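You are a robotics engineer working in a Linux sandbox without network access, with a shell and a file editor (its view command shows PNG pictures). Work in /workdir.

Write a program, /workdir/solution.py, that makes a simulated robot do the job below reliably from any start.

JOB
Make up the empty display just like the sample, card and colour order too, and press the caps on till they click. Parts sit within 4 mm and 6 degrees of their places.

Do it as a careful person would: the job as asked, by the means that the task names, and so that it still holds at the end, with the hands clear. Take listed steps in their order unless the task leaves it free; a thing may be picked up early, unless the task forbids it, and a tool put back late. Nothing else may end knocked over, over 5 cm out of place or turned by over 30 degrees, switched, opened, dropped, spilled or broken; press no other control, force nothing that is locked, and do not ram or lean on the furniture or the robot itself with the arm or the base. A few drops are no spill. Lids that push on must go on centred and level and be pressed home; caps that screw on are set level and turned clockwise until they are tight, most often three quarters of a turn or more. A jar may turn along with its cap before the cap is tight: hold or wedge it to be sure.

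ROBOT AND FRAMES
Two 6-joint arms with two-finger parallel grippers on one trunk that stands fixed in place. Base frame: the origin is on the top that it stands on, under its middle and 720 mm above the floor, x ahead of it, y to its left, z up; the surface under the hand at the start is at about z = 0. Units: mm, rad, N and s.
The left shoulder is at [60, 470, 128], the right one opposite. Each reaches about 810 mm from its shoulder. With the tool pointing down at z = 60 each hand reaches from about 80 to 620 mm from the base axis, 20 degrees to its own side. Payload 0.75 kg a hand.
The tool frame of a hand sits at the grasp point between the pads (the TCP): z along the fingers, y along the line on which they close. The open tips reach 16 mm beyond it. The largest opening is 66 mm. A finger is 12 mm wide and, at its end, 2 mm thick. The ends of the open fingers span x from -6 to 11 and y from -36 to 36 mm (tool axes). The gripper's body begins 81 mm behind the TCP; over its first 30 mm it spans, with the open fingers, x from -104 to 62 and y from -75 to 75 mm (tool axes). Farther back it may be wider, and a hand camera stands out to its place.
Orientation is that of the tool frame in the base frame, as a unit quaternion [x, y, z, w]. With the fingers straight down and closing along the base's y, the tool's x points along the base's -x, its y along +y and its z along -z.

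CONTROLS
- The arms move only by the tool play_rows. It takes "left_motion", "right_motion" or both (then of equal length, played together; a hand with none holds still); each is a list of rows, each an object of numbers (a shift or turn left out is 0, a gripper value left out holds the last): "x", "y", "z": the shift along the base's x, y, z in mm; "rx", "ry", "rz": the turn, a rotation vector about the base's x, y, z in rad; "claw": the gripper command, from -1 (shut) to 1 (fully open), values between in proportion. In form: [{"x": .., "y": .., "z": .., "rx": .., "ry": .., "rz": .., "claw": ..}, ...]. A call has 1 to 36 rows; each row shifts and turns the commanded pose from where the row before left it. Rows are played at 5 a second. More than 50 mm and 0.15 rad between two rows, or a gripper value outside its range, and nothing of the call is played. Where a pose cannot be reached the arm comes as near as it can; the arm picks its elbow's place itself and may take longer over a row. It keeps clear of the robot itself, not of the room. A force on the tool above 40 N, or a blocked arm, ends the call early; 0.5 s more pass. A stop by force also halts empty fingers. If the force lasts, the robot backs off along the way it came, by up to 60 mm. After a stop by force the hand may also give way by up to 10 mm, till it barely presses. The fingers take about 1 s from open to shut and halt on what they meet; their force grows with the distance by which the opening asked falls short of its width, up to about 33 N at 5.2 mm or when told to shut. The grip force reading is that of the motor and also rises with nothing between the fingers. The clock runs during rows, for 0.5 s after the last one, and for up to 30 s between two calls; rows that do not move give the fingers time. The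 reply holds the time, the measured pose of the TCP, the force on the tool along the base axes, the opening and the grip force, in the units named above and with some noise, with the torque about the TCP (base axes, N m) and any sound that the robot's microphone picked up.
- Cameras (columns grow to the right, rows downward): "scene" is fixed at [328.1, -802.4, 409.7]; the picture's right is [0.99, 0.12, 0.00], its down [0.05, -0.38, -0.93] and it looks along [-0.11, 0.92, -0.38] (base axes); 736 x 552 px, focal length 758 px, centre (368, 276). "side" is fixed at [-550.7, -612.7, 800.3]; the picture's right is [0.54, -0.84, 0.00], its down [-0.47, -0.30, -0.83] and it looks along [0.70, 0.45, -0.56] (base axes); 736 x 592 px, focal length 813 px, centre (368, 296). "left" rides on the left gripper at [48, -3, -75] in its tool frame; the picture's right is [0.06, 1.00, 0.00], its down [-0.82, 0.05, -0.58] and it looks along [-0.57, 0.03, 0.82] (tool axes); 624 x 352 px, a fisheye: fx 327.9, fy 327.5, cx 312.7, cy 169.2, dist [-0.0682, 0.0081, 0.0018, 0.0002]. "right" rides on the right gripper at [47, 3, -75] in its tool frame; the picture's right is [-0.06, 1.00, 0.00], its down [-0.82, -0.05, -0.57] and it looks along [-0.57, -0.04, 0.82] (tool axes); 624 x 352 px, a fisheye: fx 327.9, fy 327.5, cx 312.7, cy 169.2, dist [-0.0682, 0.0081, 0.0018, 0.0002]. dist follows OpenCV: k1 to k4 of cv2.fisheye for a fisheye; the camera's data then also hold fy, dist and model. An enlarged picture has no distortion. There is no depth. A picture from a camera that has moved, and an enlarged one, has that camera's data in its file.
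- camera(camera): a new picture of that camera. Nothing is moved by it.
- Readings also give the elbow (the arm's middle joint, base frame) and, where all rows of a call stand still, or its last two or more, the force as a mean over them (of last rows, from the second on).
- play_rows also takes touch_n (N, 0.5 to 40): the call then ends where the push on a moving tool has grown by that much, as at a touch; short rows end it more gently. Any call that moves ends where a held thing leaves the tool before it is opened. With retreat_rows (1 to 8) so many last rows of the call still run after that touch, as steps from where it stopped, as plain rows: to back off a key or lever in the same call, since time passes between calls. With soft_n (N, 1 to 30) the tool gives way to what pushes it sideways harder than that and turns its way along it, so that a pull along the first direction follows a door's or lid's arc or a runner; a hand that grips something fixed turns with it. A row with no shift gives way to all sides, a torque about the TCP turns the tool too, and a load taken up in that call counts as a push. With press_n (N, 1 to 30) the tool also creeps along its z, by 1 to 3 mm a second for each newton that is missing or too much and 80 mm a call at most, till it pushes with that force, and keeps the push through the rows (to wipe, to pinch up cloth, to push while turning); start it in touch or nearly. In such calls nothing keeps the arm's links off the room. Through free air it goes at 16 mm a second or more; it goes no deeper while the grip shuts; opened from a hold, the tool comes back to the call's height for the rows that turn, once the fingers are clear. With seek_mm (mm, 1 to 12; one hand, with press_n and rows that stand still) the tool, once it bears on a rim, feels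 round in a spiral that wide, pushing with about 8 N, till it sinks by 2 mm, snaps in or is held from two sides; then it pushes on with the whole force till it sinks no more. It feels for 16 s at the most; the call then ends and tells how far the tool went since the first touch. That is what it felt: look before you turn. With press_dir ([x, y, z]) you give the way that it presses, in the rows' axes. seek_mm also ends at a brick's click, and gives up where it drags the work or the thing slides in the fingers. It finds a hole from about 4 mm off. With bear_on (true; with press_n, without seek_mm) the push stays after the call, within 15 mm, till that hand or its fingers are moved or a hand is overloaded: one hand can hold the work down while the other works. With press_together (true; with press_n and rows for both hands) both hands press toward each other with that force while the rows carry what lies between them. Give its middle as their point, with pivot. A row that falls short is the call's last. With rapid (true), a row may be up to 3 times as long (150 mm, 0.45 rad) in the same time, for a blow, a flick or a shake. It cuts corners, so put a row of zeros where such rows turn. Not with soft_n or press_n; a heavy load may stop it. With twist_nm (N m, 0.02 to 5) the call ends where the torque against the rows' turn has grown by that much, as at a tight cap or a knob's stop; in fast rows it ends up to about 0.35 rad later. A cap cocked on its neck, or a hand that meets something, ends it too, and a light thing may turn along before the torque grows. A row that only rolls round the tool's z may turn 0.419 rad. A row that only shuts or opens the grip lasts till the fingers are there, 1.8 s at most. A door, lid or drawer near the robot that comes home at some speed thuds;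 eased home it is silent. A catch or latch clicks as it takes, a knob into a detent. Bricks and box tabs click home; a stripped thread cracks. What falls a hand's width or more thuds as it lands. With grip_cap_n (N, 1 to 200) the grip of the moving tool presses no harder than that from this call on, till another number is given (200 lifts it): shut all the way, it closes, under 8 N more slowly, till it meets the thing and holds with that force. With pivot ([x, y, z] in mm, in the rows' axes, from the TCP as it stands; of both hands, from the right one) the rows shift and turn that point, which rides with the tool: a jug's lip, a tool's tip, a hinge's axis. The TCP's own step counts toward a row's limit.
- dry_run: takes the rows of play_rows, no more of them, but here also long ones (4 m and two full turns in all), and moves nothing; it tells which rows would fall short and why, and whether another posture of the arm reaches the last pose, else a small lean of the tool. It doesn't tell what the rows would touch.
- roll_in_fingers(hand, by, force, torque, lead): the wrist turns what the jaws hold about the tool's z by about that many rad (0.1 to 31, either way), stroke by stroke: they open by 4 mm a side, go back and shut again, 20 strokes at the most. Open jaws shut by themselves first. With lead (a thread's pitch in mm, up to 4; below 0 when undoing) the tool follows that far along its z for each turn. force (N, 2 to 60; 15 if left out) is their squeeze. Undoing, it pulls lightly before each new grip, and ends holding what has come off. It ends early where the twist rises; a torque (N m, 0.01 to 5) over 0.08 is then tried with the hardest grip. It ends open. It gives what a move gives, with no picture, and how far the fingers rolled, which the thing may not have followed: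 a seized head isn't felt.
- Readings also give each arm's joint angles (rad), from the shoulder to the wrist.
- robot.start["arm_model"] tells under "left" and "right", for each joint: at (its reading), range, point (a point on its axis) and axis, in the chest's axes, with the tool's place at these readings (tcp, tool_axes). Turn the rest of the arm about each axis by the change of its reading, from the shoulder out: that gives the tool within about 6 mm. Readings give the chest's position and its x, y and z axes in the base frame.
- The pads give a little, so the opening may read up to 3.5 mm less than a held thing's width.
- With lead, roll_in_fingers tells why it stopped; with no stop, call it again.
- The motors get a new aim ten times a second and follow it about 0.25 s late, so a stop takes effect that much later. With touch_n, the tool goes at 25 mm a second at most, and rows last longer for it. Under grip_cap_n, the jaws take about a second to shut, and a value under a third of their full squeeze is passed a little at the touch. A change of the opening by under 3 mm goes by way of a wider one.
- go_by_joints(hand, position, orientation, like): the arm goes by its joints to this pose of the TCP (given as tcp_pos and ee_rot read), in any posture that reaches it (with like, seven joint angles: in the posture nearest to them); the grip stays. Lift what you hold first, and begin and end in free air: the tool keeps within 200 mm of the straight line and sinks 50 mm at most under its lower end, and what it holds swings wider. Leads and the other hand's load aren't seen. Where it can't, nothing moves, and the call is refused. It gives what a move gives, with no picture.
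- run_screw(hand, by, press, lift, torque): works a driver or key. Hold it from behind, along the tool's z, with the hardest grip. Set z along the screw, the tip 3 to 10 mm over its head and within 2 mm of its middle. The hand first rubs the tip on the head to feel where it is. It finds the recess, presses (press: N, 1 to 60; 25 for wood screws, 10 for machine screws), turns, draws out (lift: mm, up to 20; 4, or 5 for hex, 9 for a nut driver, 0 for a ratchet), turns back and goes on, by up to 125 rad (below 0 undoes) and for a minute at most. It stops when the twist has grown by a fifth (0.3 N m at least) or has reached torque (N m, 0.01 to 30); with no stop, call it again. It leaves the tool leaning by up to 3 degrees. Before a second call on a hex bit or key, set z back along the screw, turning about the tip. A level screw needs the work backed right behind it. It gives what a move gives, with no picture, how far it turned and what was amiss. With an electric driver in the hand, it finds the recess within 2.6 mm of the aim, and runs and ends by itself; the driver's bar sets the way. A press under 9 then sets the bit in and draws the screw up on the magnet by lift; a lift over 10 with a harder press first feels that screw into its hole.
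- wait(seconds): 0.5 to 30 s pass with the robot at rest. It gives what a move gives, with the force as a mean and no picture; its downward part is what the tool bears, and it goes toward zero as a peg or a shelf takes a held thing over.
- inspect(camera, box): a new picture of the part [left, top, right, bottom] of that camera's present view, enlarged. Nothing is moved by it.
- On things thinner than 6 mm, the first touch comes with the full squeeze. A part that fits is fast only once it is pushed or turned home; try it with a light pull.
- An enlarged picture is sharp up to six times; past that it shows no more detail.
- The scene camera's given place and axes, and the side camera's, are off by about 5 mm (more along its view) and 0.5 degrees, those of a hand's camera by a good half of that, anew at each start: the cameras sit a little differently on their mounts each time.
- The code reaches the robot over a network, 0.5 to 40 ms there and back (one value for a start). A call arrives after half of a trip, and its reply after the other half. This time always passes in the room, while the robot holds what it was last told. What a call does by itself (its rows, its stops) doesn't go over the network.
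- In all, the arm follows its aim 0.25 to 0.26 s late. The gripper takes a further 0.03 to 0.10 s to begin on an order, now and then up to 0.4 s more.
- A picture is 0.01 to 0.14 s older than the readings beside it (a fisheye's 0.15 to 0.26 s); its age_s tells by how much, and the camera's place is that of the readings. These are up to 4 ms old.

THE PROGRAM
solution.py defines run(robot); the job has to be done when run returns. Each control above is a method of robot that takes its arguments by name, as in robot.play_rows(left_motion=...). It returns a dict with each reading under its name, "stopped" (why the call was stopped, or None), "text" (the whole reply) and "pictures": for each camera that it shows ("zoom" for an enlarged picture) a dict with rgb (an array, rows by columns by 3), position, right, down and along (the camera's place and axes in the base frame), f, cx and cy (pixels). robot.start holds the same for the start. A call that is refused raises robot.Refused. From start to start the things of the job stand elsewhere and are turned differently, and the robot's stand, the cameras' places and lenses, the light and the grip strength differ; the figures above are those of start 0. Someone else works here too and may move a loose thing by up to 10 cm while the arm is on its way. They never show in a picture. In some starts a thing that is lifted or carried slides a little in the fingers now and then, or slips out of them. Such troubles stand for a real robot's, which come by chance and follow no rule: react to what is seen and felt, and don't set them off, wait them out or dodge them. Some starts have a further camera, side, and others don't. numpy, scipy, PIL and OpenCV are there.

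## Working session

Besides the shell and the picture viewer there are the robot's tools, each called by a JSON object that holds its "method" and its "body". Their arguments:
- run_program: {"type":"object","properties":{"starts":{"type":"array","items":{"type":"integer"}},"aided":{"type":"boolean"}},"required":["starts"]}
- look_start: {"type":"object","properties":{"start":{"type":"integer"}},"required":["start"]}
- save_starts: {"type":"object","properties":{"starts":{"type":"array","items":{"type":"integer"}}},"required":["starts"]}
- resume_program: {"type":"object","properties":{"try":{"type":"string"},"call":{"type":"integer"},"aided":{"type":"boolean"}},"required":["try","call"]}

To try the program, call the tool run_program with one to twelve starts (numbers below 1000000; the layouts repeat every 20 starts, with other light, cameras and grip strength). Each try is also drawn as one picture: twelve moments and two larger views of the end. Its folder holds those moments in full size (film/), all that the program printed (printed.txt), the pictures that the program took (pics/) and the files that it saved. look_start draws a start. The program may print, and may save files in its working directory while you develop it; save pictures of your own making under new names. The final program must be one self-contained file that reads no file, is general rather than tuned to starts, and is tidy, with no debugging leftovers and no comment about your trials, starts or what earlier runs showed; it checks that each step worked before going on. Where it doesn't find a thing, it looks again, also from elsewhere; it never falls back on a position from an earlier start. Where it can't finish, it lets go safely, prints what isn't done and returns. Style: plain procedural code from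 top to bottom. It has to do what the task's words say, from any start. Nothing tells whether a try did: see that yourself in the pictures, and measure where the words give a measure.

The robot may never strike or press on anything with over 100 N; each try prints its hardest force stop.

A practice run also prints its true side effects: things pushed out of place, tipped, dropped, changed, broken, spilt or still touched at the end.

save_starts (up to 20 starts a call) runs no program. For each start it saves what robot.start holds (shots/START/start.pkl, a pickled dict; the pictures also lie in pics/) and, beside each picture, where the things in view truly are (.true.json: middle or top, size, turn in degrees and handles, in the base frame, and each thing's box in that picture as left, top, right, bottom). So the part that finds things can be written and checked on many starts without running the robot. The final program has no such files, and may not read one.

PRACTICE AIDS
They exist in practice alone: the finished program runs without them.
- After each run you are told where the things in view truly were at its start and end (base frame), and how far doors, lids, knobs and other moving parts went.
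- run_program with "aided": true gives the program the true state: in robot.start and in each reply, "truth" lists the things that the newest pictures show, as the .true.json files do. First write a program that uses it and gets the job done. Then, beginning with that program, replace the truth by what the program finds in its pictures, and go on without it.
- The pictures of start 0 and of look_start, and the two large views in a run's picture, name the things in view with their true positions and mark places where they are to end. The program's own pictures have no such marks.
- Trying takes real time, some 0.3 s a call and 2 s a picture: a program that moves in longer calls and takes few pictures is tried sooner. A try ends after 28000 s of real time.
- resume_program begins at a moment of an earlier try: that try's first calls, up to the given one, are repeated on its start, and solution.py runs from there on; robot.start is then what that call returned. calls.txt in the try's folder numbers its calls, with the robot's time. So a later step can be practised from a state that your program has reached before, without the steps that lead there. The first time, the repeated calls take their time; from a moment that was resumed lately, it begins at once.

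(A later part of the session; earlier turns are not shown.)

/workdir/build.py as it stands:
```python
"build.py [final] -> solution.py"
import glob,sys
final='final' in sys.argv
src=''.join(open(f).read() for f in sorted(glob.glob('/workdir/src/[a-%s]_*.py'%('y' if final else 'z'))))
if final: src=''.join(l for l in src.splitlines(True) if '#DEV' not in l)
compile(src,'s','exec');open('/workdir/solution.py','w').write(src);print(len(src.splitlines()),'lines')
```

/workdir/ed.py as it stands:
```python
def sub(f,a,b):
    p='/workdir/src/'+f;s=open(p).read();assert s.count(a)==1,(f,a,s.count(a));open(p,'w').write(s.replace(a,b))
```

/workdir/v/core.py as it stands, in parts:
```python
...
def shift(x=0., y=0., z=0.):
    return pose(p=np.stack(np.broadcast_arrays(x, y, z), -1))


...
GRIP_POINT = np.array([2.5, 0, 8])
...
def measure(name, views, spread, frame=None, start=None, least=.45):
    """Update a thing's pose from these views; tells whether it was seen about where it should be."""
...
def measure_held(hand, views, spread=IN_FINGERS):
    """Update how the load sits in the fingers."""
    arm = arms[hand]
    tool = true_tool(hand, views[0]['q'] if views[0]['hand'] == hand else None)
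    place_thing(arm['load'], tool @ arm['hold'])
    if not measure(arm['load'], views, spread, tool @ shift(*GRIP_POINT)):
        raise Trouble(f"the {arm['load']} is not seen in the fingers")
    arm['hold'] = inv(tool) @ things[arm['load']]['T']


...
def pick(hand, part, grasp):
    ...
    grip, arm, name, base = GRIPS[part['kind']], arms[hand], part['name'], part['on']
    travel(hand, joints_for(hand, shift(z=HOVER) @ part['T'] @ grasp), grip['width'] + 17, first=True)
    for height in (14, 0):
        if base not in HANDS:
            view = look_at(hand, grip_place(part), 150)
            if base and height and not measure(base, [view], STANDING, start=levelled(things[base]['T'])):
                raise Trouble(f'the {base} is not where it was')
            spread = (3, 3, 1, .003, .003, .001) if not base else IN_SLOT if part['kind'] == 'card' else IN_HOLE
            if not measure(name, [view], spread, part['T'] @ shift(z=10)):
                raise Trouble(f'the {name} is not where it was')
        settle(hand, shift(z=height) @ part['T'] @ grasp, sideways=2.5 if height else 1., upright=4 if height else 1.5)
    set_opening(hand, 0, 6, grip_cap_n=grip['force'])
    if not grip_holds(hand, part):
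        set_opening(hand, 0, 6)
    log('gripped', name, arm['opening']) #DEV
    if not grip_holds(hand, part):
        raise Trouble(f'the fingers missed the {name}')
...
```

View /workdir/start0/pics/000_scene.png

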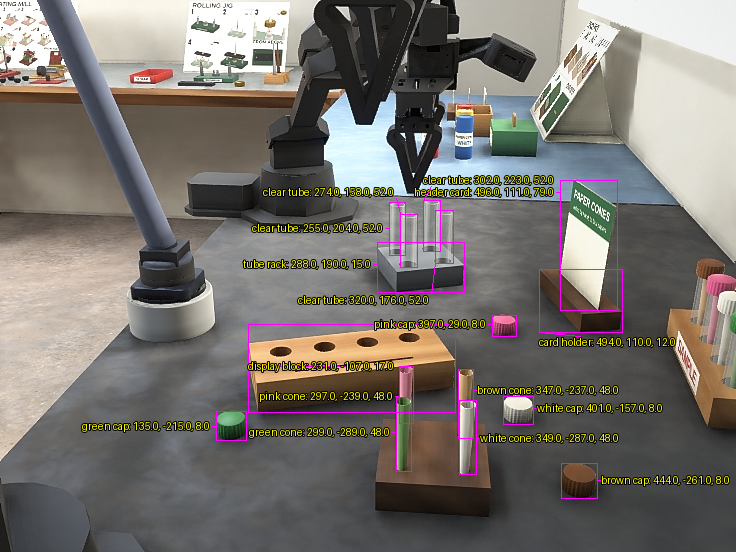

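{"method": "run_program", "body": {"starts": [0,11]}}

```text
start 0: the program ran to its end; ended at 678 s after 425 calls; force stops 0; side effects: dsp cap2 is still touched; picture: runs/014_start0/film.png
truly, at the start (base frame, mm): display block middle [231.0, -107.0, 17.0], turned -160.0 degrees; header card middle [496.0, 111.0, 79.0], turned -75.0 degrees; clear tube middle [255.0, 204.0, 52.0], turned -68.0 degrees; brown cone middle [347.0, -237.0, 48.0], turned -88.0 degrees; clear tube middle [274.0, 158.0, 52.0], turned -68.0 degrees; pink cone middle [297.0, -239.0, 48.0], turned -88.0 degrees; clear tube middle [302.0, 223.0, 52.0], turned -68.0 degrees; white cone middle [349.0, -287.0, 48.0], turned -88.0 degrees; clear tube middle [320.0, 176.0, 52.0], turned -68.0 degrees; green cone middle [299.0, -289.0, 48.0], turned -88.0 degrees; brown cap middle [444.0, -261.0, 8.0], turned -12.0 degrees; pink cap middle [397.0, 29.0, 8.0], turned 20.0 degrees; white cap middle [401.0, -157.0, 8.0], turned 87.0 degrees; green cap middle [135.0, -215.0, 8.0], turned 154.0 degrees; tube rack middle [288.0, 190.0, 15.0], turned -68.0 degrees; card holder middle [494.0, 110.0, 12.0], turned -75.0 degrees
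truly, at the end (base frame, mm): display block middle [231.0, -107.0, 17.0], turned -160.0 degrees; header card middle [496.0, 111.0, 79.0], turned -75.0 degrees; clear tube middle [291.0, -68.0, 55.0], turned 143.0 degrees; brown cone middle [291.0, -69.0, 54.0], turned 170.0 degrees; clear tube middle [247.0, -85.0, 55.0], turned 135.0 degrees; pink cone middle [246.0, -85.0, 54.0], turned 170.0 degrees; clear tube middle [203.0, -100.0, 55.0], turned 109.0 degrees; white cone middle [203.0, -100.0, 54.0], turned -177.0 degrees; clear tube middle [161.0, -116.0, 55.0], turned -90.0 degrees; green cone middle [161.0, -116.0, 54.0], turned 175.0 degrees; brown cap middle [291.0, -68.0, 97.0], turned 12.0 degrees; pink cap middle [247.0, -85.0, 97.0], turned 22.0 degrees; white cap middle [205.0, -100.0, 155.0], turned 112.0 degrees; green cap middle [135.0, -215.0, 8.0], turned 154.0 degrees; cone rack middle [319.0, -266.0, 14.0], turned -88.0 degrees; tube rack middle [286.0, 193.0, 15.0], turned -68.0 degrees
CRASH in put
    measure_at_seat(hand, part, IN_FINGERS)
    ~~~~~~~~~~~~~~~^^^^^^^^^^^^^^^^^^^^^^^^
  File "solution.py", line 1347, in measure_at_seat
    measure_held(hand, views, spread)
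    ~~~~~~~~~~~~^^^^^^^^^^^^^^^^^^^^^
  File "solution.py", line 1220, in measure_held
    raise Trouble(f"the {arm['load']} is not seen in the fingers")
<run_path>.Trouble: the white cap is not seen in the fingers

start 11: the program ran to its end; ended at 124 s after 54 calls; force stops 0; side effects: dsp tube0 is still touched; picture: runs/014_start11/film.png
truly, at the start (base frame, mm): display block middle [397.0, -12.0, 17.0], turned 175.0 degrees; header card middle [462.0, 238.0, 79.0], turned -119.0 degrees; clear tube middle [258.0, 213.0, 52.0], turned -81.0 degrees; brown cone middle [336.0, -147.0, 48.0], turned -92.0 degrees; clear tube middle [266.0, 164.0, 52.0], turned -81.0 degrees; pink cone middle [286.0, -145.0, 48.0], turned -92.0 degrees; clear tube middle [308.0, 221.0, 52.0], turned -81.0 degrees; white cone middle [334.0, -197.0, 48.0], turned -92.0 degrees; clear tube middle [316.0, 172.0, 52.0], turned -81.0 degrees; green cone middle [284.0, -195.0, 48.0], turned -92.0 degrees; brown cap middle [283.0, 81.0, 8.0], turned 10.0 degrees; pink cap middle [219.0, -329.0, 8.0], turned 150.0 degrees; white cap middle [411.0, 132.0, 8.0], turned 35.0 degrees; green cap middle [149.0, -143.0, 8.0], turned -69.0 degrees; tube rack middle [287.0, 193.0, 15.0], turned -81.0 degrees; cone rack middle [310.0, -171.0, 14.0], turned -92.0 degrees
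truly, at the end (base frame, mm): display block middle [397.0, -12.0, 17.0], turned 175.0 degrees; header card middle [462.0, 238.0, 79.0], turned -119.0 degrees; clear tube middle [467.0, 0.0, 179.0], turned 149.0 degrees; brown cone middle [336.0, -147.0, 48.0], turned -92.0 degrees; clear tube middle [266.0, 165.0, 52.0], turned -81.0 degrees; pink cone middle [286.0, -145.0, 48.0], turned -92.0 degrees; clear tube middle [308.0, 222.0, 52.0], turned -81.0 degrees; white cone middle [334.0, -197.0, 48.0], turned -92.0 degrees; clear tube middle [315.0, 172.0, 52.0], turned -81.0 degrees; green cone middle [284.0, -195.0, 48.0], turned -92.0 degrees; brown cap middle [283.0, 81.0, 8.0], turned 10.0 degrees; pink cap middle [219.0, -329.0, 8.0], turned 150.0 degrees; white cap middle [411.0, 132.0, 8.0], turned 35.0 degrees; green cap middle [149.0, -143.0, 8.0], turned -69.0 degrees; cone rack middle [310.0, -171.0, 14.0], turned -92.0 degrees; sample display middle [575.0, -10.0, 77.0], turned -93.0 degrees
CRASH 2, in put
    measure_at_seat(hand, part, IN_FINGERS)
    ~~~~~~~~~~~~~~~^^^^^^^^^^^^^^^^^^^^^^^^
  File "solution.py", line 1347, in measure_at_seat
    measure_held(hand, views, spread)
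    ~~~~~~~~~~~~^^^^^^^^^^^^^^^^^^^^^
  File "solution.py", line 1220, in measure_held
    raise Trouble(f"the {arm['load']} is not seen in the fingers")
<run_path>.Trouble: the tube 1 is not seen in the fingers
```

```bash
cd /workdir; cat runs/014_start0/log.txt | cut -c1-170 | head -330
```

```text
[6 10s] mount left 0.78 [ 2.13 -1.06  0.58 -0.    0.   -0.  ]
[24 42s] mount right 1.00 [-1.52  0.06 -0.04 -0.   -0.    0.  ]
[40 71s] calibrated (0 1 0 1 1 1 1 1 1 1 1 1 0 1) 11 11
[40 71s] find sample (0.59 1043)
[40 71s] find cone rack (0.77 358)
[40 71s] find holder (0.83 319)
[40 71s] find tube rack (0.80 741)
[40 71s] calibrated (1 1 1 1 1 1 1 1 1 1 1 1 1 1) 54 54
[40 71s] find sample False
[40 71s] find cone rack False
[40 71s] find holder False
[40 71s] find tube rack False
[40 71s] calibrated (1 1 1 1 1 1 1 1 1 1 1 1 1 1) 54 54
[40 71s] find sample False
[40 71s] find cone rack False
[40 71s] find holder False
[40 71s] find tube rack False
[40 71s] calibrated (1 1 1 1 1 1 1 1 1 1 1 1 1 1) 53 53
[40 71s] print card (0.10 0.41)
[40 71s] print sample (0.43 0.10)
[40 71s] cones ((0.33 0.35 -0.28) (-0.39 0.33 0.52) (0.36 0.52 0.06) (0.41 0.15 0.04)) (brown pink white green)
[40 71s] find brown (0.77 143)
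[40 71s] find pink (0.83 149)
[40 71s] find white (0.80 147)
[40 71s] find green (0.88 148)
[40 71s] things {'block': [234.0, -105.6, 0.0], 'sample': [628.1, -54.1, 0.0], 'cone rack': [327.6, -260.2, 0.0], 'holder': [494.3, 114.7, 0.0], 'tube rack': [288.0, 192.
[40 71s] PLAN tube 1 0.07 0.07 left 20.00 [ 0.18 -5.08 87.66]
[42 100s]   fit tube rack 0.97 267 [-0.29 -0.11 -1.53 -0.02  0.02 -0.13]
[42 100s]   fit tube 1 0.92 173 [-0.14 -0.2  -0.14 -0.14  0.37 -0.  ]
[44 103s] settle left 1 [ 1.07 -1.42  0.54] [-0.05 -0.1   0.1 ]
[45 103s]   fit tube 1 0.97 201 [-0.12  0.38 -0.29 -0.03  0.14  0.  ]
[47 106s] settle left 2 [ 0.39 -0.58  0.04] [ 0.06 -0.12 -0.03]
[48 108s] gripped tube 1 20.20
[52 121s] watch right 1.49 [240.  38. 180.] 380.00
[55 124s]   block left 0.96 153 [-0.15 -0.   -0.69  0.   -0.02 -0.08]
[55 124s]   block right 1.00 708 [-0.85 -0.4   0.02  0.27  0.27  0.02]
[55 124s]   fit tube 1 0.76 410 [-0.73  0.85  2.15  0.25  0.15  0.01]
[63 136s] settle left 4 [ 0.15 -0.32 -1.47] [-0.05 -0.07 -0.08]
[65 136s]   block left 0.99 197 [ 0.29 -0.24 -0.13 -0.02  0.02  0.03]
[65 136s]   block right 0.99 768 [-1.28  0.37 -0.11  0.35  0.19 -0.09]
[65 136s]   fit tube 1 0.80 420 [-0.11  0.06 -0.77  0.03  0.03  0.  ]
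[70 142s] settle left 4 [ 0.46 -0.18 -0.04] [-0.04 -0.07  0.04]
[70 142s] dip from [ 0.21  1.02  3.98  0.41 -0.21  0.04]
[71 144s] dip to [ 0.95  1.46 -0.13  0.17 -0.06  0.04]
[71 144s] dip from [ 0.95  1.46 -0.13  0.17 -0.06  0.04]
[72 146s] dip to [ 1.44  2.8  -0.02  0.43 -0.07 -0.05]
[72 146s] BLOCKED tube 1 0
[74 148s] settle left 1 [ 0.61 -0.38 -1.43] [-0.05 -0.01 -0.01]
[76 148s]   block left 0.98 197 [ 0.32 -0.13 -0.06 -0.   -0.   -0.03]
[76 148s]   block right 0.99 768 [-1.58  0.58 -0.15  0.35  0.23 -0.06]
[76 148s]   fit tube 1 0.80 419 [ 0.04 -0.72 -0.17 -0.51 -0.04 -0.  ]
[77 150s] settle left 1 [ 0.17 -0.03 -1.05] [0.26 0.17 0.04]
[77 150s] dip from [ 0.28  0.69  2.98  0.04 -0.12  0.04]
[78 152s] dip to [-0.08  0.47 -1.11 -0.08  0.05  0.08]
[78 152s] dip from [-0.08  0.47 -1.11 -0.08  0.05  0.08]
[79 154s] dip to [ -1.03   0.42 -14.99  -0.78   0.77   0.03]
[79 154s] going in [-1.03  0.42 11.01 -0.78  0.77  0.03]
[80 155s] going in [-0.49  0.65  3.51  0.15 -0.02 -0.05]
[86 161s]   block left 1.00 218 [-0.35  0.16  0.49  0.02  0.   -0.03]
[86 161s]   block right 0.99 750 [-1.29  0.42 -0.48  0.33  0.2  -0.07]
[86 161s]   fit tube 1 0.93 297 [ 0.28 -0.21 -0.38  0.   -0.07  0.  ]
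[86 161s] SEATED tube 1 True [ 0.28 -0.21 -0.38  0.   -0.07  0.  ]
[86 161s] PLAN tube 2 0.07 0.07 left 20.00 [ 0.18 -5.08 87.66]
[88 167s]   fit tube rack 0.97 352 [-0.23  1.99 -0.18 -0.    0.09 -0.4 ]
[88 167s]   fit tube 2 0.91 98 [-0.04  0.01 -0.02  0.11  0.36  0.  ]
[90 170s] settle left 1 [-0.24 -0.39  0.11] [-0.01 -0.15  0.11]
[91 170s]   fit tube 2 0.96 201 [ 0.04 -0.36 -0.42 -0.08  0.05 -0.  ]
[95 175s] settle left 4 [-0.66  0.44 -0.18] [ 0.03  0.27 -0.04]
[96 177s] gripped tube 2 20.20
[102 189s]   block left 0.96 258 [ 0.01  1.31 -0.33  0.01 -0.02 -0.05]
[102 189s]   block right 1.00 697 [-1.24 -1.11  0.04  0.29  0.21 -0.01]
[102 189s]   fit tube 2 0.77 421 [-0.23  0.25  1.87  0.06 -0.24  0.  ]
[109 200s] settle left 3 [ 0.46 -0.26  0.79] [-0.17  0.   -0.09]
[111 200s]   block left 0.94 340 [ 0.51 -1.28  0.05  0.   -0.01  0.01]
[111 200s]   block right 1.00 727 [-1.72  0.1  -0.12  0.28  0.23 -0.03]
[111 200s]   fit tube 2 0.80 437 [-0.06 -0.12  0.13 -0.04  0.05  0.  ]
[116 206s] settle left 4 [-0.67  0.58 -3.51] [ 0.15  0.07 -0.06]
[116 206s] dip from [ 0.38 -0.32  0.51  0.19 -0.14 -0.06]
[117 208s] dip to [ 1.24 -0.2  -0.48  0.22 -0.29 -0.11]
[117 208s] dip from [ 1.24 -0.2  -0.48  0.22 -0.29 -0.11]
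[118 210s] dip to [ 0.43  1.82 -1.1   0.5  -0.01 -0.29]
[118 210s] BLOCKED tube 2 0
[121 214s] settle left 2 [-0.86  0.18 -0.88] [-0.02  0.1  -0.1 ]
[123 214s]   block left 0.95 357 [-0.41  0.07  0.18  0.01 -0.01  0.05]
[123 214s]   block right 0.99 733 [-1.43  0.11 -0.19  0.27  0.25 -0.08]
[123 214s]   fit tube 2 0.79 436 [-0.11 -2.42 -0.13 -1.8   0.08 -0.  ]
[128 220s] settle left 4 [-0.05 -0.21  0.29] [-0.07  0.06  0.14]
[128 220s] dip from [ 0.5   0.67  4.31  0.35 -0.29  0.14]
[129 222s] dip to [ 0.28  0.13 -0.69  0.01 -0.07  0.07]
[129 222s] dip from [ 0.28  0.13 -0.69  0.01 -0.07  0.07]
[130 224s] dip to [-0.03  0.74 -1.62  0.02  0.07  0.02]
[130 224s] BLOCKED tube 2 1
[133 228s] settle left 2 [-0.6  -0.45 -0.11] [-0.17  0.07 -0.1 ]
[135 228s]   block left 0.96 343 [-0.16 -0.16  0.17 -0.01 -0.02  0.04]
[135 228s]   block right 0.99 727 [-1.41  0.28 -0.37  0.28  0.28 -0.08]
[135 228s]   fit tube 2 0.78 303 [ 0.09 -1.47 -0.69 -1.1  -0.13  0.  ]
[139 233s] settle left 4 [ 0.31  0.04 -0.22] [ 0.05 -0.03 -0.21]
[139 233s] dip from [ 0.08  0.74  3.81  0.33 -0.15 -0.21]
[140 235s] dip to [ 0.46 -0.16 -1.72 -0.07 -0.06 -0.28]
[140 235s] dip from [ 0.46 -0.16 -1.72 -0.07 -0.06 -0.28]
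[141 237s] dip to [ -0.6   -0.51 -13.95  -0.75   0.49  -0.27]
[141 237s] going in [-0.6  -0.51 12.05 -0.75  0.49 -0.27]
[142 238s] going in [ 0.04 -0.06  5.45  0.28  0.06  0.06]
[143 239s] going in [-0.03 -0.33  1.78  0.1   0.13  0.02]
[149 245s]   block left 0.95 335 [-0.02 -0.03 -0.04 -0.01  0.02  0.04]
[149 245s]   block right 0.98 712 [-1.37  0.41 -0.45  0.32  0.24 -0.11]
[149 245s]   fit tube 2 0.96 297 [ 0.16 -0.25 -0.53  0.17  0.08  0.  ]
[149 245s] SEATED tube 2 True [ 0.16 -0.25 -0.53  0.17  0.08  0.  ]
[149 245s] PLAN tube 3 0.07 0.07 left 20.00 [ 1.57 -4.84 87.66]
[151 251s]   fit tube rack 0.98 322 [ 0.42 -0.45 -0.44  0.08 -0.04  0.07]
[151 251s]   fit tube 3 0.92 179 [-0.02 -0.24 -0.13 -0.18  0.38 -0.  ]
[153 255s] settle left 1 [-0.75  0.41 -0.25] [-0.21  0.05 -0.17]
[154 255s]   fit tube 3 0.83 201 [-0.16 -0.01 -0.2  -0.01  0.15  0.  ]
[155 256s] settle left 1 [-0.78  0.36  0.29] [0.12 0.07 0.  ]
[156 259s] gripped tube 3 20.80
[163 273s]   block left 0.94 351 [ 0.13 -0.08  0.03  0.02 -0.03 -0.08]
[163 273s]   block right 0.98 661 [-1.67  0.57 -0.29  0.31  0.29 -0.02]
[163 273s]   fit tube 3 0.60 461 [-2.1  -2.3   0.26 -1.57  0.87 -0.04]
[168 281s] settle left 1 [-0.26  0.76  0.95] [0.09 0.25 0.14]
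[170 281s]   block left 0.93 433 [ 0.41  0.01  0.01  0.01 -0.07  0.02]
[170 281s]   block right 0.99 703 [-2.1   0.54 -0.32  0.3   0.37 -0.04]
[170 281s]   fit tube 3 0.62 435 [-0.01  1.24  0.36  0.75  0.07  0.02]
[172 284s] settle left 2 [-0.21 -0.11  0.15] [ 0.04  0.05 -0.25]
[172 284s] dip from [ 0.45  0.6   4.16  0.32 -0.15 -0.25]
[173 286s] dip to [ 0.59  0.69 -0.48 -0.09 -0.   -0.34]
[173 286s] dip from [ 0.59  0.69 -0.48 -0.09 -0.   -0.34]
[174 288s] dip to [ 0.79  2.08 -0.57  0.1   0.06 -0.42]
[174 288s] BLOCKED tube 3 0
[177 292s] settle left 2 [ 0.13 -0.22 -0.46] [-0.14 -0.1   0.22]
[179 292s]   block left 0.92 426 [-0.16  0.12 -0.05 -0.02  0.02  0.02]
[179 292s]   block right 0.98 703 [-1.93  0.53 -0.3   0.32  0.35 -0.07]
[179 292s]   fit tube 3 0.64 441 [ 0.95  0.3   0.27  0.07 -0.56  0.  ]
[184 298s] settle left 4 [-0.56 -0.06  1.14] [-0.    0.08  0.06]
[184 298s] dip from [ 0.73  0.39  5.15  0.33 -0.19  0.06]
[185 300s] dip to [ 0.91 -0.3  -1.47 -0.15 -0.07  0.  ]
[185 300s] dip from [ 0.91 -0.3  -1.47 -0.15 -0.07  0.  ]
[186 302s] dip to [ -0.08   0.19 -10.04  -0.55   0.26  -0.11]
[186 302s] going in [-0.08  0.19 15.96 -0.55  0.26 -0.11]
[187 303s] going in [-1.27  0.85  7.02  0.14  0.04  0.25]
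[188 304s] going in [-0.59 -0.35  0.49 -0.11  0.05 -0.06]
[194 310s]   block left 0.92 442 [-0.38 -0.01  0.46 -0.01  0.02  0.02]
[194 310s]   block right 0.98 673 [-1.52  0.57 -0.78  0.34  0.33 -0.09]
[194 310s]   fit tube 3 0.90 302 [ 0.25 -0.28 -0.51  0.21 -0.04  0.  ]
[194 310s] SEATED tube 3 True [ 0.25 -0.28 -0.51  0.21 -0.04  0.  ]
[194 310s] PLAN tube 4 0.20 0.20 left -20.00 [-0.17  0.35 89.37]
[196 317s]   fit tube rack 1.00 84 [-0.05 -0.33 -0.21 -0.04 -0.05  0.47]
[196 317s]   fit tube 4 0.84 172 [-0.07 -0.03 -0.26 -0.01  0.44  0.  ]
[198 320s] settle left 1 [0.33 0.67 0.87] [ 0.08 -0.06  0.03]
[199 320s]   fit tube 4 0.85 215 [ 0.09 -0.12  0.42 -0.19  0.05 -0.  ]
[200 322s] settle left 1 [ 0.46 -0.32  0.59] [0.21 0.   0.12]
[201 324s] gripped tube 4 20.40
[206 336s] watch right 1.66 [195.  38.   0.] 300.00
[209 346s]   block left 0.94 275 [ 1.14 -0.08 -1.02 -0.05  0.03  0.13]
[209 346s]   block right 0.90 546 [-2.22  0.95 -0.46  0.34  0.21 -0.19]
[209 346s]   fit tube 4 0.70 412 [-0.52 -0.4   1.29 -0.5  -0.14  0.  ]
[215 355s] settle left 3 [ 0.12  0.34 -0.1 ] [ 0.13 -0.05  0.08]
[217 355s]   block left 0.85 350 [-0.5   0.27  0.58  0.1  -0.1  -0.05]
[217 355s]   block right 0.92 494 [-1.72  0.62 -0.44  0.18  0.31 -0.07]
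[217 355s]   fit tube 4 0.75 389 [ 0.02  0.07  0.08 -0.02 -0.03 -0.  ]
[221 360s] settle left 4 [-0.26 -0.2   0.18] [-0.11  0.03  0.08]
[221 360s] dip from [-0.19 -0.82  4.16 -0.49 -0.02  0.08]
[222 362s] dip to [-0.18 -0.76 -1.17 -0.04  0.04  0.07]
[222 362s] dip from [-0.18 -0.76 -1.17 -0.04  0.04  0.07]
[223 364s] dip to [-0.25 -0.22 -9.48  0.51  0.09  0.02]
[223 364s] going in [-0.25 -0.22 16.52  0.51  0.09  0.02]
[224 365s] going in [-0.21 -0.49  8.62  0.16 -0.03 -0.13]
[225 366s] going in [-0.12 -0.8   6.19  0.01 -0.01 -0.17]
[226 367s] going in [-0.17 -0.66  0.85 -0.14 -0.01 -0.31]
[232 374s]   block left 0.86 376 [-0.08 -0.34  0.22 -0.08  0.06  0.14]
[232 374s]   block right 0.89 537 [-1.56  1.21 -0.76  0.27  0.23 -0.24]
[232 374s]   fit tube 4 0.84 335 [-0.24  0.03 -0.88  0.06 -0.56 -0.  ]
[232 374s] SEATED tube 4 True [-0.24  0.03 -0.88  0.06 -0.56 -0.  ]
[232 374s] PLAN brown cone 0.01 0.01 right 10.00 [ 3.52  1.57 86.44]
[235 386s]   fit cone rack 1.00 120 [ 0.77  0.23 -0.14 -0.03 -0.02 -0.03]
[235 386s]   fit brown cone 0.59 100 [-0.01 -0.07  0.02 -0.38  0.07  0.  ]
[237 389s] settle right 1 [1.49 1.1  1.37] [ 0.2  -0.34  0.04]
[238 389s]   fit brown cone 0.58 118 [-0.   -0.13 -0.01 -0.04 -0.02  0.  ]
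[239 390s] settle right 1 [0.92 0.28 0.35] [-0.15  0.15 -0.06]
[240 394s] gripped brown cone 9.90
[244 404s] watch left 2.21 [ 45.  38. 225.] 380.00
[247 410s]   block right 0.91 199 [-0.6   0.34  0.17  0.14  0.12 -0.27]
[247 410s]   block left 0.92 723 [ 1.16 -0.93 -1.03 -0.12 -0.26 -0.17]
[247 410s]   fit tube 1 0.82 252 [ 0.11  0.09 -0.2  -0.04  0.04 -0.  ]
[247 410s]   fit brown cone 0.72 202 [-0.27 -0.36  1.85  0.29 -0.26  0.  ]
[250 415s] settle right 2 [ 0.32 -0.13  0.11] [ 0.13  0.1  -0.03]
[250 415s] going in [ 0.01  0.35 96.11 -0.14  0.08 -0.03]
[251 416s] going in [ 0.04  0.55 76.66 -0.12 -0.19  0.12]
[252 418s] going in [-0.6  -0.78 57.1   0.08  0.12  0.21]
[253 419s] going in [-0.07  0.29 37.64  0.06  0.23  0.08]
[254 421s] going in [-0.51  0.89 25.56  0.04  0.18 -0.2 ]
[260 426s]   block right 0.89 183 [-0.38 -0.02 -0.14 -0.1  -0.01  0.02]
[260 426s]   block left 0.92 727 [ 0.84 -0.93 -1.3  -0.07 -0.25 -0.07]
[260 426s]   fit brown cone 0.71 183 [-0.66  0.64  0.24 -0.49  0.37  0.  ]
[260 426s] SEATED brown cone True [-0.66  0.64  0.24 -0.49  0.37  0.  ]
[260 426s] PLAN pink cone 0.01 0.01 right 10.00 [ 3.52  1.57 86.44]
[262 431s]   fit cone rack 0.88 203 [-2.05 -1.63  0.06 -0.   -0.06  0.23]
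[262 431s]   fit pink cone 0.84 101 [ 0.   -0.07 -0.04 -0.31 -0.1   0.  ]
[264 434s] settle right 1 [-0.7  -0.33 -0.15] [0.02 0.09 0.12]
[265 434s]   fit pink cone 0.86 118 [ 0.   -0.25 -0.02 -0.14  0.27 -0.  ]
[266 436s] settle right 1 [0.7  0.37 0.46] [ 0.1  -0.17 -0.13]
[267 439s] gripped pink cone 9.80
[273 449s]   block right 0.84 197 [ 0.61 -0.08 -0.22  0.01  0.02 -0.01]
[273 449s]   block left 0.92 739 [ 0.43 -0.86 -0.79 -0.06 -0.28 -0.08]
[273 449s]   fit tube 2 0.76 254 [ 0.13 -0.04  0.01 -0.12  0.    0.  ]
[273 449s]   fit pink cone 0.91 192 [ 0.75  0.26  1.12  0.4  -0.28  0.  ]
[277 456s] settle right 3 [ 0.55  0.31 -0.54] [0.08 0.15 0.1 ]
[277 456s] going in [-0.49  0.4  95.46 -0.17  0.02  0.1 ]
[278 457s] going in [ 0.92 -0.09 74.89 -0.03 -0.21 -0.09]
[279 459s] going in [ 0.18 -1.08 54.13 -0.15 -0.11  0.27]
[280 460s] going in [-0.42  0.17 33.75 -0.06 -0.04  0.09]
[281 462s] going in [ 0.03 -0.71 26.34 -0.08 -0.04  0.03]
[287 467s]   block right 0.82 259 [-0.49 -0.06 -0.11 -0.   -0.02  0.05]
[287 467s]   block left 0.91 735 [ 0.82 -0.49 -0.54 -0.02 -0.24 -0.12]
[287 467s]   fit pink cone 0.74 176 [ 0.56  0.07  0.09 -0.3   0.66 -0.  ]
[287 467s] SEATED pink cone True [ 0.56  0.07  0.09 -0.3   0.66 -0.  ]
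[287 467s] PLAN white cone 0.01 0.01 right 10.00 [ 3.7   1.06 86.44]
[289 472s]   fit cone rack 1.00 96 [-1.05 -0.94 -0.18  0.03  0.06  1.04]
[289 472s]   fit white cone 0.92 101 [ 0.03 -0.24 -0.14 -0.2  -0.18  0.  ]
[291 475s] settle right 1 [-0.14  0.98  1.2 ] [ 0.13 -0.02 -0.03]
[292 475s]   fit white cone 0.86 118 [-0.2  -0.09 -0.06 -0.25  0.49  0.  ]
[295 479s] settle right 3 [-0.73 -0.25 -0.72] [0.02 0.19 0.23]
[296 482s] gripped white cone 9.90
[302 492s]   block right 0.86 315 [ 0.08  0.46 -0.23  0.2   0.   -0.02]
[302 492s]   block left 0.92 718 [ 0.65 -1.   -0.65 -0.23 -0.23 -0.08]
[302 492s]   fit tube 3 0.82 227 [ 0.12 -0.02  0.02 -0.16 -0.06 -0.  ]
[302 492s]   fit white cone 0.75 167 [ 0.41 -0.34  4.64  0.09 -0.34 -0.  ]
[305 497s] settle right 2 [ 0.26 -0.38 -1.42] [ 0.03 -0.06 -0.29]
[305 497s] going in [ 0.35  0.29 94.58  0.05  0.04 -0.29]
[306 498s] going in [-0.04  0.01 74.8   0.1  -0.02  0.1 ]
[307 500s] going in [ 0.18  1.09 54.68  0.05  0.05  0.11]
[308 502s] going in [-1.03 -0.45 35.35  0.18  0.1   0.14]
[309 503s] going in [-0.6   0.2  26.68  0.15  0.1  -0.11]
[315 509s]   block right 0.87 435 [-0.08 -0.15 -0.06  0.19 -0.02  0.  ]
[315 509s]   block left 0.90 720 [ 0.58 -0.81 -0.5  -0.42 -0.21 -0.07]
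[315 509s]   fit white cone 0.62 175 [ 0.06  0.12  0.54 -0.29  0.04 -0.  ]
[315 509s] SEATED white cone True [ 0.06  0.12  0.54 -0.29  0.04 -0.  ]
[315 509s] PLAN green cone 0.01 0.01 right 10.00 [ 3.7   1.06 86.44]
[317 513s]   fit cone rack 0.81 183 [-1.47 -1.08 -0.   -0.02 -0.02 -1.07]
[317 513s]   fit green cone 0.81 101 [-0.11 -0.11 -0.02  0.09  0.02  0.  ]
[319 516s] settle right 1 [-0.1  -0.24 -0.78] [-0.05 -0.17  0.24]
[320 516s]   fit green cone 0.85 120 [-0.04  0.17 -0.02 -0.53  0.13  0.  ]
[324 521s] settle right 4 [-0.43 -0.63  0.08] [-0.15  0.12 -0.02]
[325 524s] gripped green cone 10.10
[329 534s] watch left 1.66 [ 30.  38. 225.] 300.00
[332 536s]   block right 0.89 321 [ 0.16  0.06 -0.29 -0.3  -0.   -0.05]
[332 536s]   block left 0.80 525 [ 0.68 -0.91  0.38  0.04 -0.18 -0.01]
[332 536s]   fit tube 4 0.86 201 [-0.12  0.06  0.2  -0.02  0.46 -0.  ]
[332 536s]   fit green cone 0.88 171 [ 1.23 -0.18 -1.57  0.01 -0.02 -0.  ]
[335 541s] settle right 2 [0.21 0.77 1.03] [ 0.21 -0.12  0.06]
[335 541s] going in [-0.78  0.14 97.03  0.1   0.22  0.06]
[336 542s] going in [-1.85  0.74 78.05  0.08  0.19 -0.27]
[337 544s] going in [-0.2  -0.06 57.63  0.14 -0.05 -0.06]
[338 545s] going in [-0.84 -1.14 37.82 -0.18  0.15 -0.09]
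[339 547s] going in [-0.14 -0.02 26.35 -0.05 -0.   -0.11]
[345 553s]   block right 0.88 344 [-0.24 -0.19  0.24  0.15  0.03 -0.  ]
[345 553s]   block left 0.81 531 [ 1.05 -0.77  0.15 -0.08 -0.19 -0.03]
[345 553s]   fit green cone 0.59 145 [-0.18  0.02  0.52 -0.7   0.16 -0.  ]
[345 553s] SEATED green cone True [-0.18  0.02  0.52 -0.7   0.16 -0.  ]
[345 553s] PLAN brown cap 0.01 0.01 right 10.00 [ 3.7   1.06 19.94]
[348 563s]   fit brown cap 0.80 108 [ 1.05  0.27 -0.14  0.01  0.    0.  ]
[350 566s] settle right 1 [0.74 1.07 1.27] [ 0.15 -0.23  0.04]
[351 566s]   fit brown cap 0.66 115 [ 0.01 -0.07 -0.34  0.01  0.    0.  ]
[352 568s] settle right 1 [-0.25 -0.26  0.27] [ 0.04 -0.02  0.11]
[353 570s] gripped brown cap 25.30
[357 578s] watch left 1.95 [120.  25. 180.] 300.00
[360 582s]   block right 0.90 189 [-0.57  0.32  0.53 -0.25  0.02  0.18]
[360 582s]   block left 0.89 487 [ 2.66  0.18  0.26  0.09 -0.45 -0.15]
[360 582s]   fit tube 1 0.73 200 [ 0.03 -0.    0.18  0.12 -0.02  0.  ]
[360 582s]   fit brown cap 0.61 122 [-0.08 -0.05  2.07  0.16  0.27 -0.  ]
[363 587s] settle right 1 [0.17 0.07 0.06] [-0.03  0.02 -0.06]
[365 587s]   block right 0.87 193 [ 0.12 -0.08 -0.44 -0.02 -0.03 -0.04]
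[365 587s]   block left 0.87 503 [ 2.14  0.32  1.18  0.14 -0.46 -0.06]
[365 587s]   fit tube 1 0.85 127 [-0.   -0.12  0.01  0.01  0.04 -0.  ]
[365 587s]   fit brown cap 0.62 94 [-0.06 -0.11  0.18 -0.03  0.2  -0.  ]
[365 587s] settle right 0 [ 0.32 -0.15  0.71] [-0.16  0.19 -0.02]
[365 587s] dip from [-0.14 -0.17  4.31  0.14 -0.07  0.01]
[366 590s] dip to [ 0.   -1.03 -6.9  -0.53  1.03 -0.08]
[366 590s] going in [ 0.   -1.03  6.1  -0.53  1.03 -0.08]
[367 591s] TEXT heard: snap
[367 591s] going in [ 0.58  0.45  1.94 -0.17  0.34 -0.02]
[374 598s]   block right 0.94 201 [-0.42 -0.13  0.32  0.04  0.03  0.05]
[374 598s]   block left 0.88 497 [ 2.62  0.54  0.8   0.1  -0.44 -0.07]
[374 598s]   fit brown cap 0.62 208 [-0.43 -0.21  0.46 -0.08 -0.19 -0.  ]
[374 598s] SEATED brown cap True [-0.43 -0.21  0.46 -0.08 -0.19 -0.  ]
[374 598s] PLAN pink cap 0.15 0.15 left 20.00 [-4.49  2.39 19.16]
[377 607s]   fit pink cap 0.87 60 [ 0.32 -0.3  -0.13 -0.   -0.    0.  ]
[379 610s] settle left 1 [-0.15 -1.49  1.51] [-0.01 -0.    0.06]
[380 610s]   fit pink cap 0.64 106 [ 0.07  0.47  0.07  0.01 -0.   -0.  ]
[381 612s] settle left 1 [-0.19  0.25  0.75] [-0.09  0.12 -0.22]
[382 614s] gripped pink cap 25.60
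[386 622s] watch right 1.56 [255.  38. 270.] 300.00
[389 625s]   block left 0.92 182 [ 1.34 -0.71 -0.46 -0.   -0.06 -0.08]
[389 625s]   block right 0.97 534 [-1.81  0.32  0.71  0.26  0.26  0.  ]
[389 625s]   fit tube 2 0.95 120 [ 0.06 -0.    0.02  0.08  0.01 -0.  ]
[389 625s]   fit pink cap 0.66 155 [-0.6   0.66 -1.5   0.16  0.62  0.  ]
[393 631s] settle left 2 [-0.53 -0.09 -1.33] [0.17 0.18 0.  ]
[395 631s]   block left 0.89 186 [ 0.17 -0.17  0.12  0.   -0.   -0.01]
[395 631s]   block right 0.96 553 [-1.75  0.77  0.33  0.32  0.27  0.1 ]
[395 631s]   fit tube 2 0.98 50 [ 0.02 -0.04 -0.   -0.22  0.14  0.  ]
[395 631s]   fit pink cap 0.68 149 [ 0.09  0.15 -0.25 -0.25 -0.51 -0.  ]
[400 637s] settle left 4 [ 0.02  0.35 -0.3 ] [ 0.14 -0.14 -0.13]
[400 637s] dip from [ 0.08  0.19  3.71 -0.25 -0.22 -0.13]
[401 639s] dip to [-0.55  0.21 -9.07  0.9   0.16 -0.12]
[401 639s] going in [-0.55  0.21  3.93  0.9   0.16 -0.12]
[402 640s] going in [ 0.06 -1.28  2.18 -0.09 -0.04  0.16]
[403 643s] TEXT heard: snap
[403 643s] press 5 0.72
[410 650s]   block left 0.89 240 [-0.4   0.39  0.15  0.01  0.02 -0.  ]
[410 650s]   block right 0.96 556 [-1.26  0.55  0.23  0.29  0.24  0.06]
[410 650s]   fit pink cap 0.85 192 [-0.63  0.17  0.03  0.04 -0.54 -0.  ]
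[410 650s] SEATED pink cap True [-0.63  0.17  0.03  0.04 -0.54 -0.  ]
[410 650s] PLAN white cap 0.01 0.01 right 10.00 [ 3.27  2.04 19.94]
[412 654s]   fit white cap 0.66 111 [ 1.11  0.49  0.11 -0.    0.    0.  ]
[414 656s] settle right 1 [1.31 0.4  1.66] [ 0.07 -0.18  0.  ]
[415 656s]   fit white cap 0.53 115 [-0.37 -0.09  0.06 -0.    0.   -0.  ]
[416 658s] settle right 1 [-0.95 -0.22  0.72] [ 0.1  -0.02 -0.03]
[417 660s] gripped white cap 25.50
[422 674s] watch left 2.05 [120.  38. 135.] 380.00
[425 678s]   block right 0.97 231 [-0.87  0.32 -0.21  0.    0.05  0.05]
[425 678s]   block left 0.89 529 [ 3.43  0.99  0.86  0.18 -0.4  -0.01]
[425 678s]   fit tube 3 0.75 248 [-0.06 -0.04  0.48  0.45 -0.12 -0.  ]
[425 678s]   fit white cap 0.41 114 [ 0.3  -0.17  0.38  0.26 -0.48 -0.  ]
[425 678s] Traceback (most recent call last):
  File "solution.py", line 1504, in run
    try: _run(_Logged(robot))
         ~~~~^^^^^^^^^^^^^^^^
  File "solution.py", line 1452, in run
    bring(things[name])
    ~~~~~^^^^^^^^^^^^^^
  File "solution.py", line 1422, in bring
```

```bash
cd /workdir && cat runs/014_start11/log.txt | cut -c1-170 | tail -40; ls runs/014_start11/dbg; cat mont.py
```

```text
[40 71s] print card (0.10 0.33)
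[40 71s] print sample (0.40 0.10)
[40 71s] cones ((0.19 0.38 -0.28) (-0.24 0.30 0.42) (0.23 0.52 0.07) (0.54 0.15 0.03)) (brown pink white green)
[40 71s] find brown (0.85 156)
[40 71s] find pink (0.86 137)
[40 71s] find white (0.92 147)
[40 71s] find green (0.85 153)
[40 71s] things {'block': [394.1, -7.6, 0.0], 'sample': [572.2, -3.9, 0.0], 'cone rack': [309.5, -167.4, 0.0], 'holder': [453.6, 244.1, 0.0], 'tube rack': [281.1, 195.3, 
[40 71s] PLAN tube 1 0.21 0.21 left 30.00 [ 0.22 -6.16 86.68]
[42 101s]   fit tube rack 0.95 248 [-0.63 -1.21 -2.06  0.01 -0.03 -0.05]
[42 101s]   fit tube 1 0.85 97 [ 0.02 -0.   -0.05  0.01 -0.17  0.  ]
[44 105s] settle left 1 [ 1.11 -1.31  1.32] [-0.19  0.05 -0.08]
[45 105s]   fit tube 1 0.85 110 [ 0.02 -0.03  0.03 -0.37 -0.17 -0.  ]
[46 106s] settle left 1 [ 0.26  0.3  -0.75] [ 0.25  0.36 -0.15]
[47 109s] gripped tube 1 20.00
[51 120s] watch right 1.45 [255.  38. 315.] 300.00
[54 124s]   block left 1.00 155 [ 0.34  0.12 -0.99  0.   -0.01  0.21]
[54 124s]   block right 1.00 537 [-1.7  -0.79  1.26 -0.13 -0.14 -0.02]
[54 124s]   fit tube 1 0.42 250 [-1.06  1.03  2.43  0.88  0.11 -0.01]
[54 124s] Traceback (most recent call last):
  File "solution.py", line 1504, in run
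    try: _run(_Logged(robot))
         ~~~~^^^^^^^^^^^^^^^^
  File "solution.py", line 1452, in run
    bring(things[name])
    ~~~~~^^^^^^^^^^^^^^
  File "solution.py", line 1422, in bring
    put(hand, part, spin[0])
    ~~~^^^^^^^^^^^^^^^^^^^^^
  File "solution.py", line 1362, in put
    measure_at_seat(hand, part, IN_FINGERS)
    ~~~~~~~~~~~~~~~^^^^^^^^^^^^^^^^^^^^^^^^
  File "solution.py", line 1347, in measure_at_seat
    measure_held(hand, views, spread)
    ~~~~~~~~~~~~^^^^^^^^^^^^^^^^^^^^^
  File "solution.py", line 1220, in measure_held
    raise Trouble(f"the {arm['load']} is not seen in the fingers")
<run_path>.Trouble: the tube 1 is not seen in the fingers

[54 124s] real 103.88 cpu 32.46
0006_001_fingers.jpg
0024_002_fingers.jpg
0042_003_tuberack.jpg
0042_004_tube1.jpg
0045_005_tube1.jpg
0054_006_block.jpg
0054_007_block.jpg
0054_008_tube1.jpg
0054_009_tube1.jpg
import sys
from PIL import Image
def mont(files,out,cols=3,scale=1.0):
    ims=[Image.open(f).convert('RGB') if isinstance(f,str) else Image.fromarray(f) for f in files]
    ims=[i.resize((int(i.width*scale),int(i.height*scale)),Image.LANCZOS) for i in ims]
    w=max(i.width for i in ims);h=max(i.height for i in ims)
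    W=Image.new('RGB',(w*min(cols,len(ims)),h*((len(ims)+cols-1)//cols)))
    for k,i in enumerate(ims): W.paste(i,(k%cols*w,k//cols*h))
    W.save(out)
if __name__=='__main__': mont(sys.argv[4:],sys.argv[1],int(sys.argv[2]),float(sys.argv[3]))
```

```bash
cd /workdir && ls runs/014_start0/dbg | tail -8; python3 mont.py v/a.png 2 1 runs/014_start11/dbg/0054_008* runs/014_start11/dbg/0054_009* $(ls runs/014_start0/dbg/*whitecap* | tail -2)
```

```text
0412_167_whitecap.jpg
0415_168_whitecap.jpg
0425_169_block.jpg
0425_170_block.jpg
0425_171_tube3.jpg
0425_172_tube3.jpg
0425_173_whitecap.jpg
0425_174_whitecap.jpg
```

View /workdir/v/a.png

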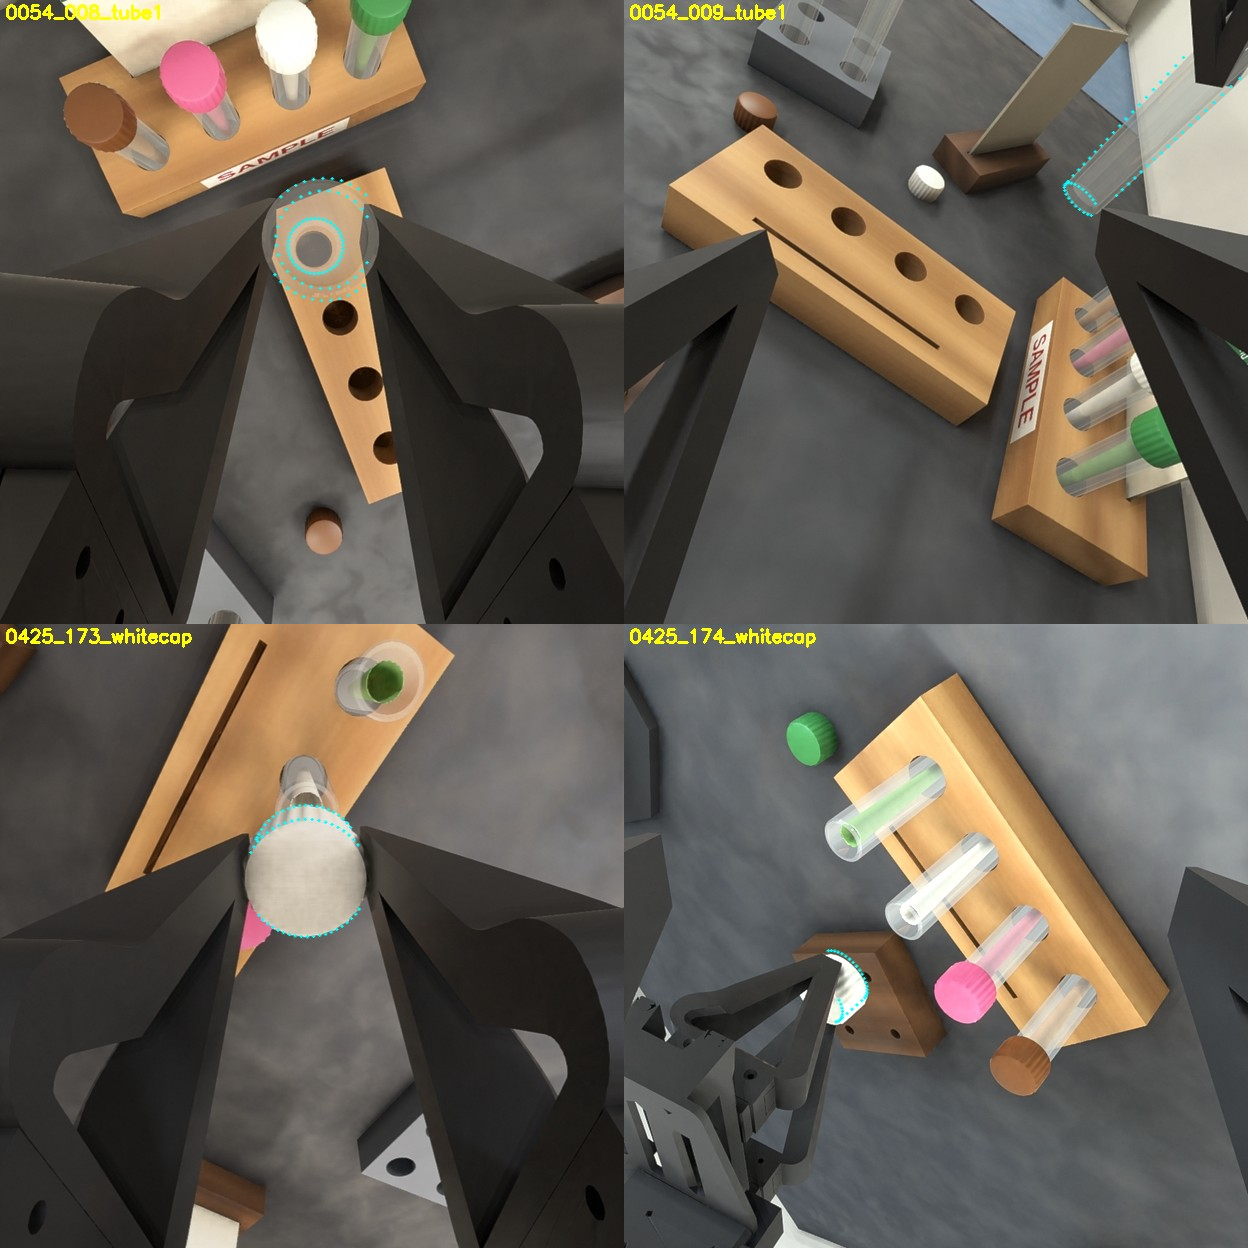

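```bash
cd /workdir && tail -1 runs/014_start0/log.txt && cat ed.py && python3 - <<'E'
from ed import sub
sub('i_work.py',"if not measure(arm['load'], views, spread, tool @ shift(*GRIP_POINT)):","if not measure(arm['load'], views, spread, tool @ shift(*GRIP_POINT), least=.25):")
sub('i_work.py',"if not measure(name, [view], spread, part['T'] @ shift(z=10)):","if not measure(name, [view], spread, part['T'] @ shift(z=10), least=.35):")
E
python3 build.py
```

```text
[425 678s] real 504.85 cpu 64.63
def sub(f,a,b):
    p='/workdir/src/'+f;s=open(p).read();assert s.count(a)==1,(f,a,s.count(a));open(p,'w').write(s.replace(a,b))
1507 lines
```

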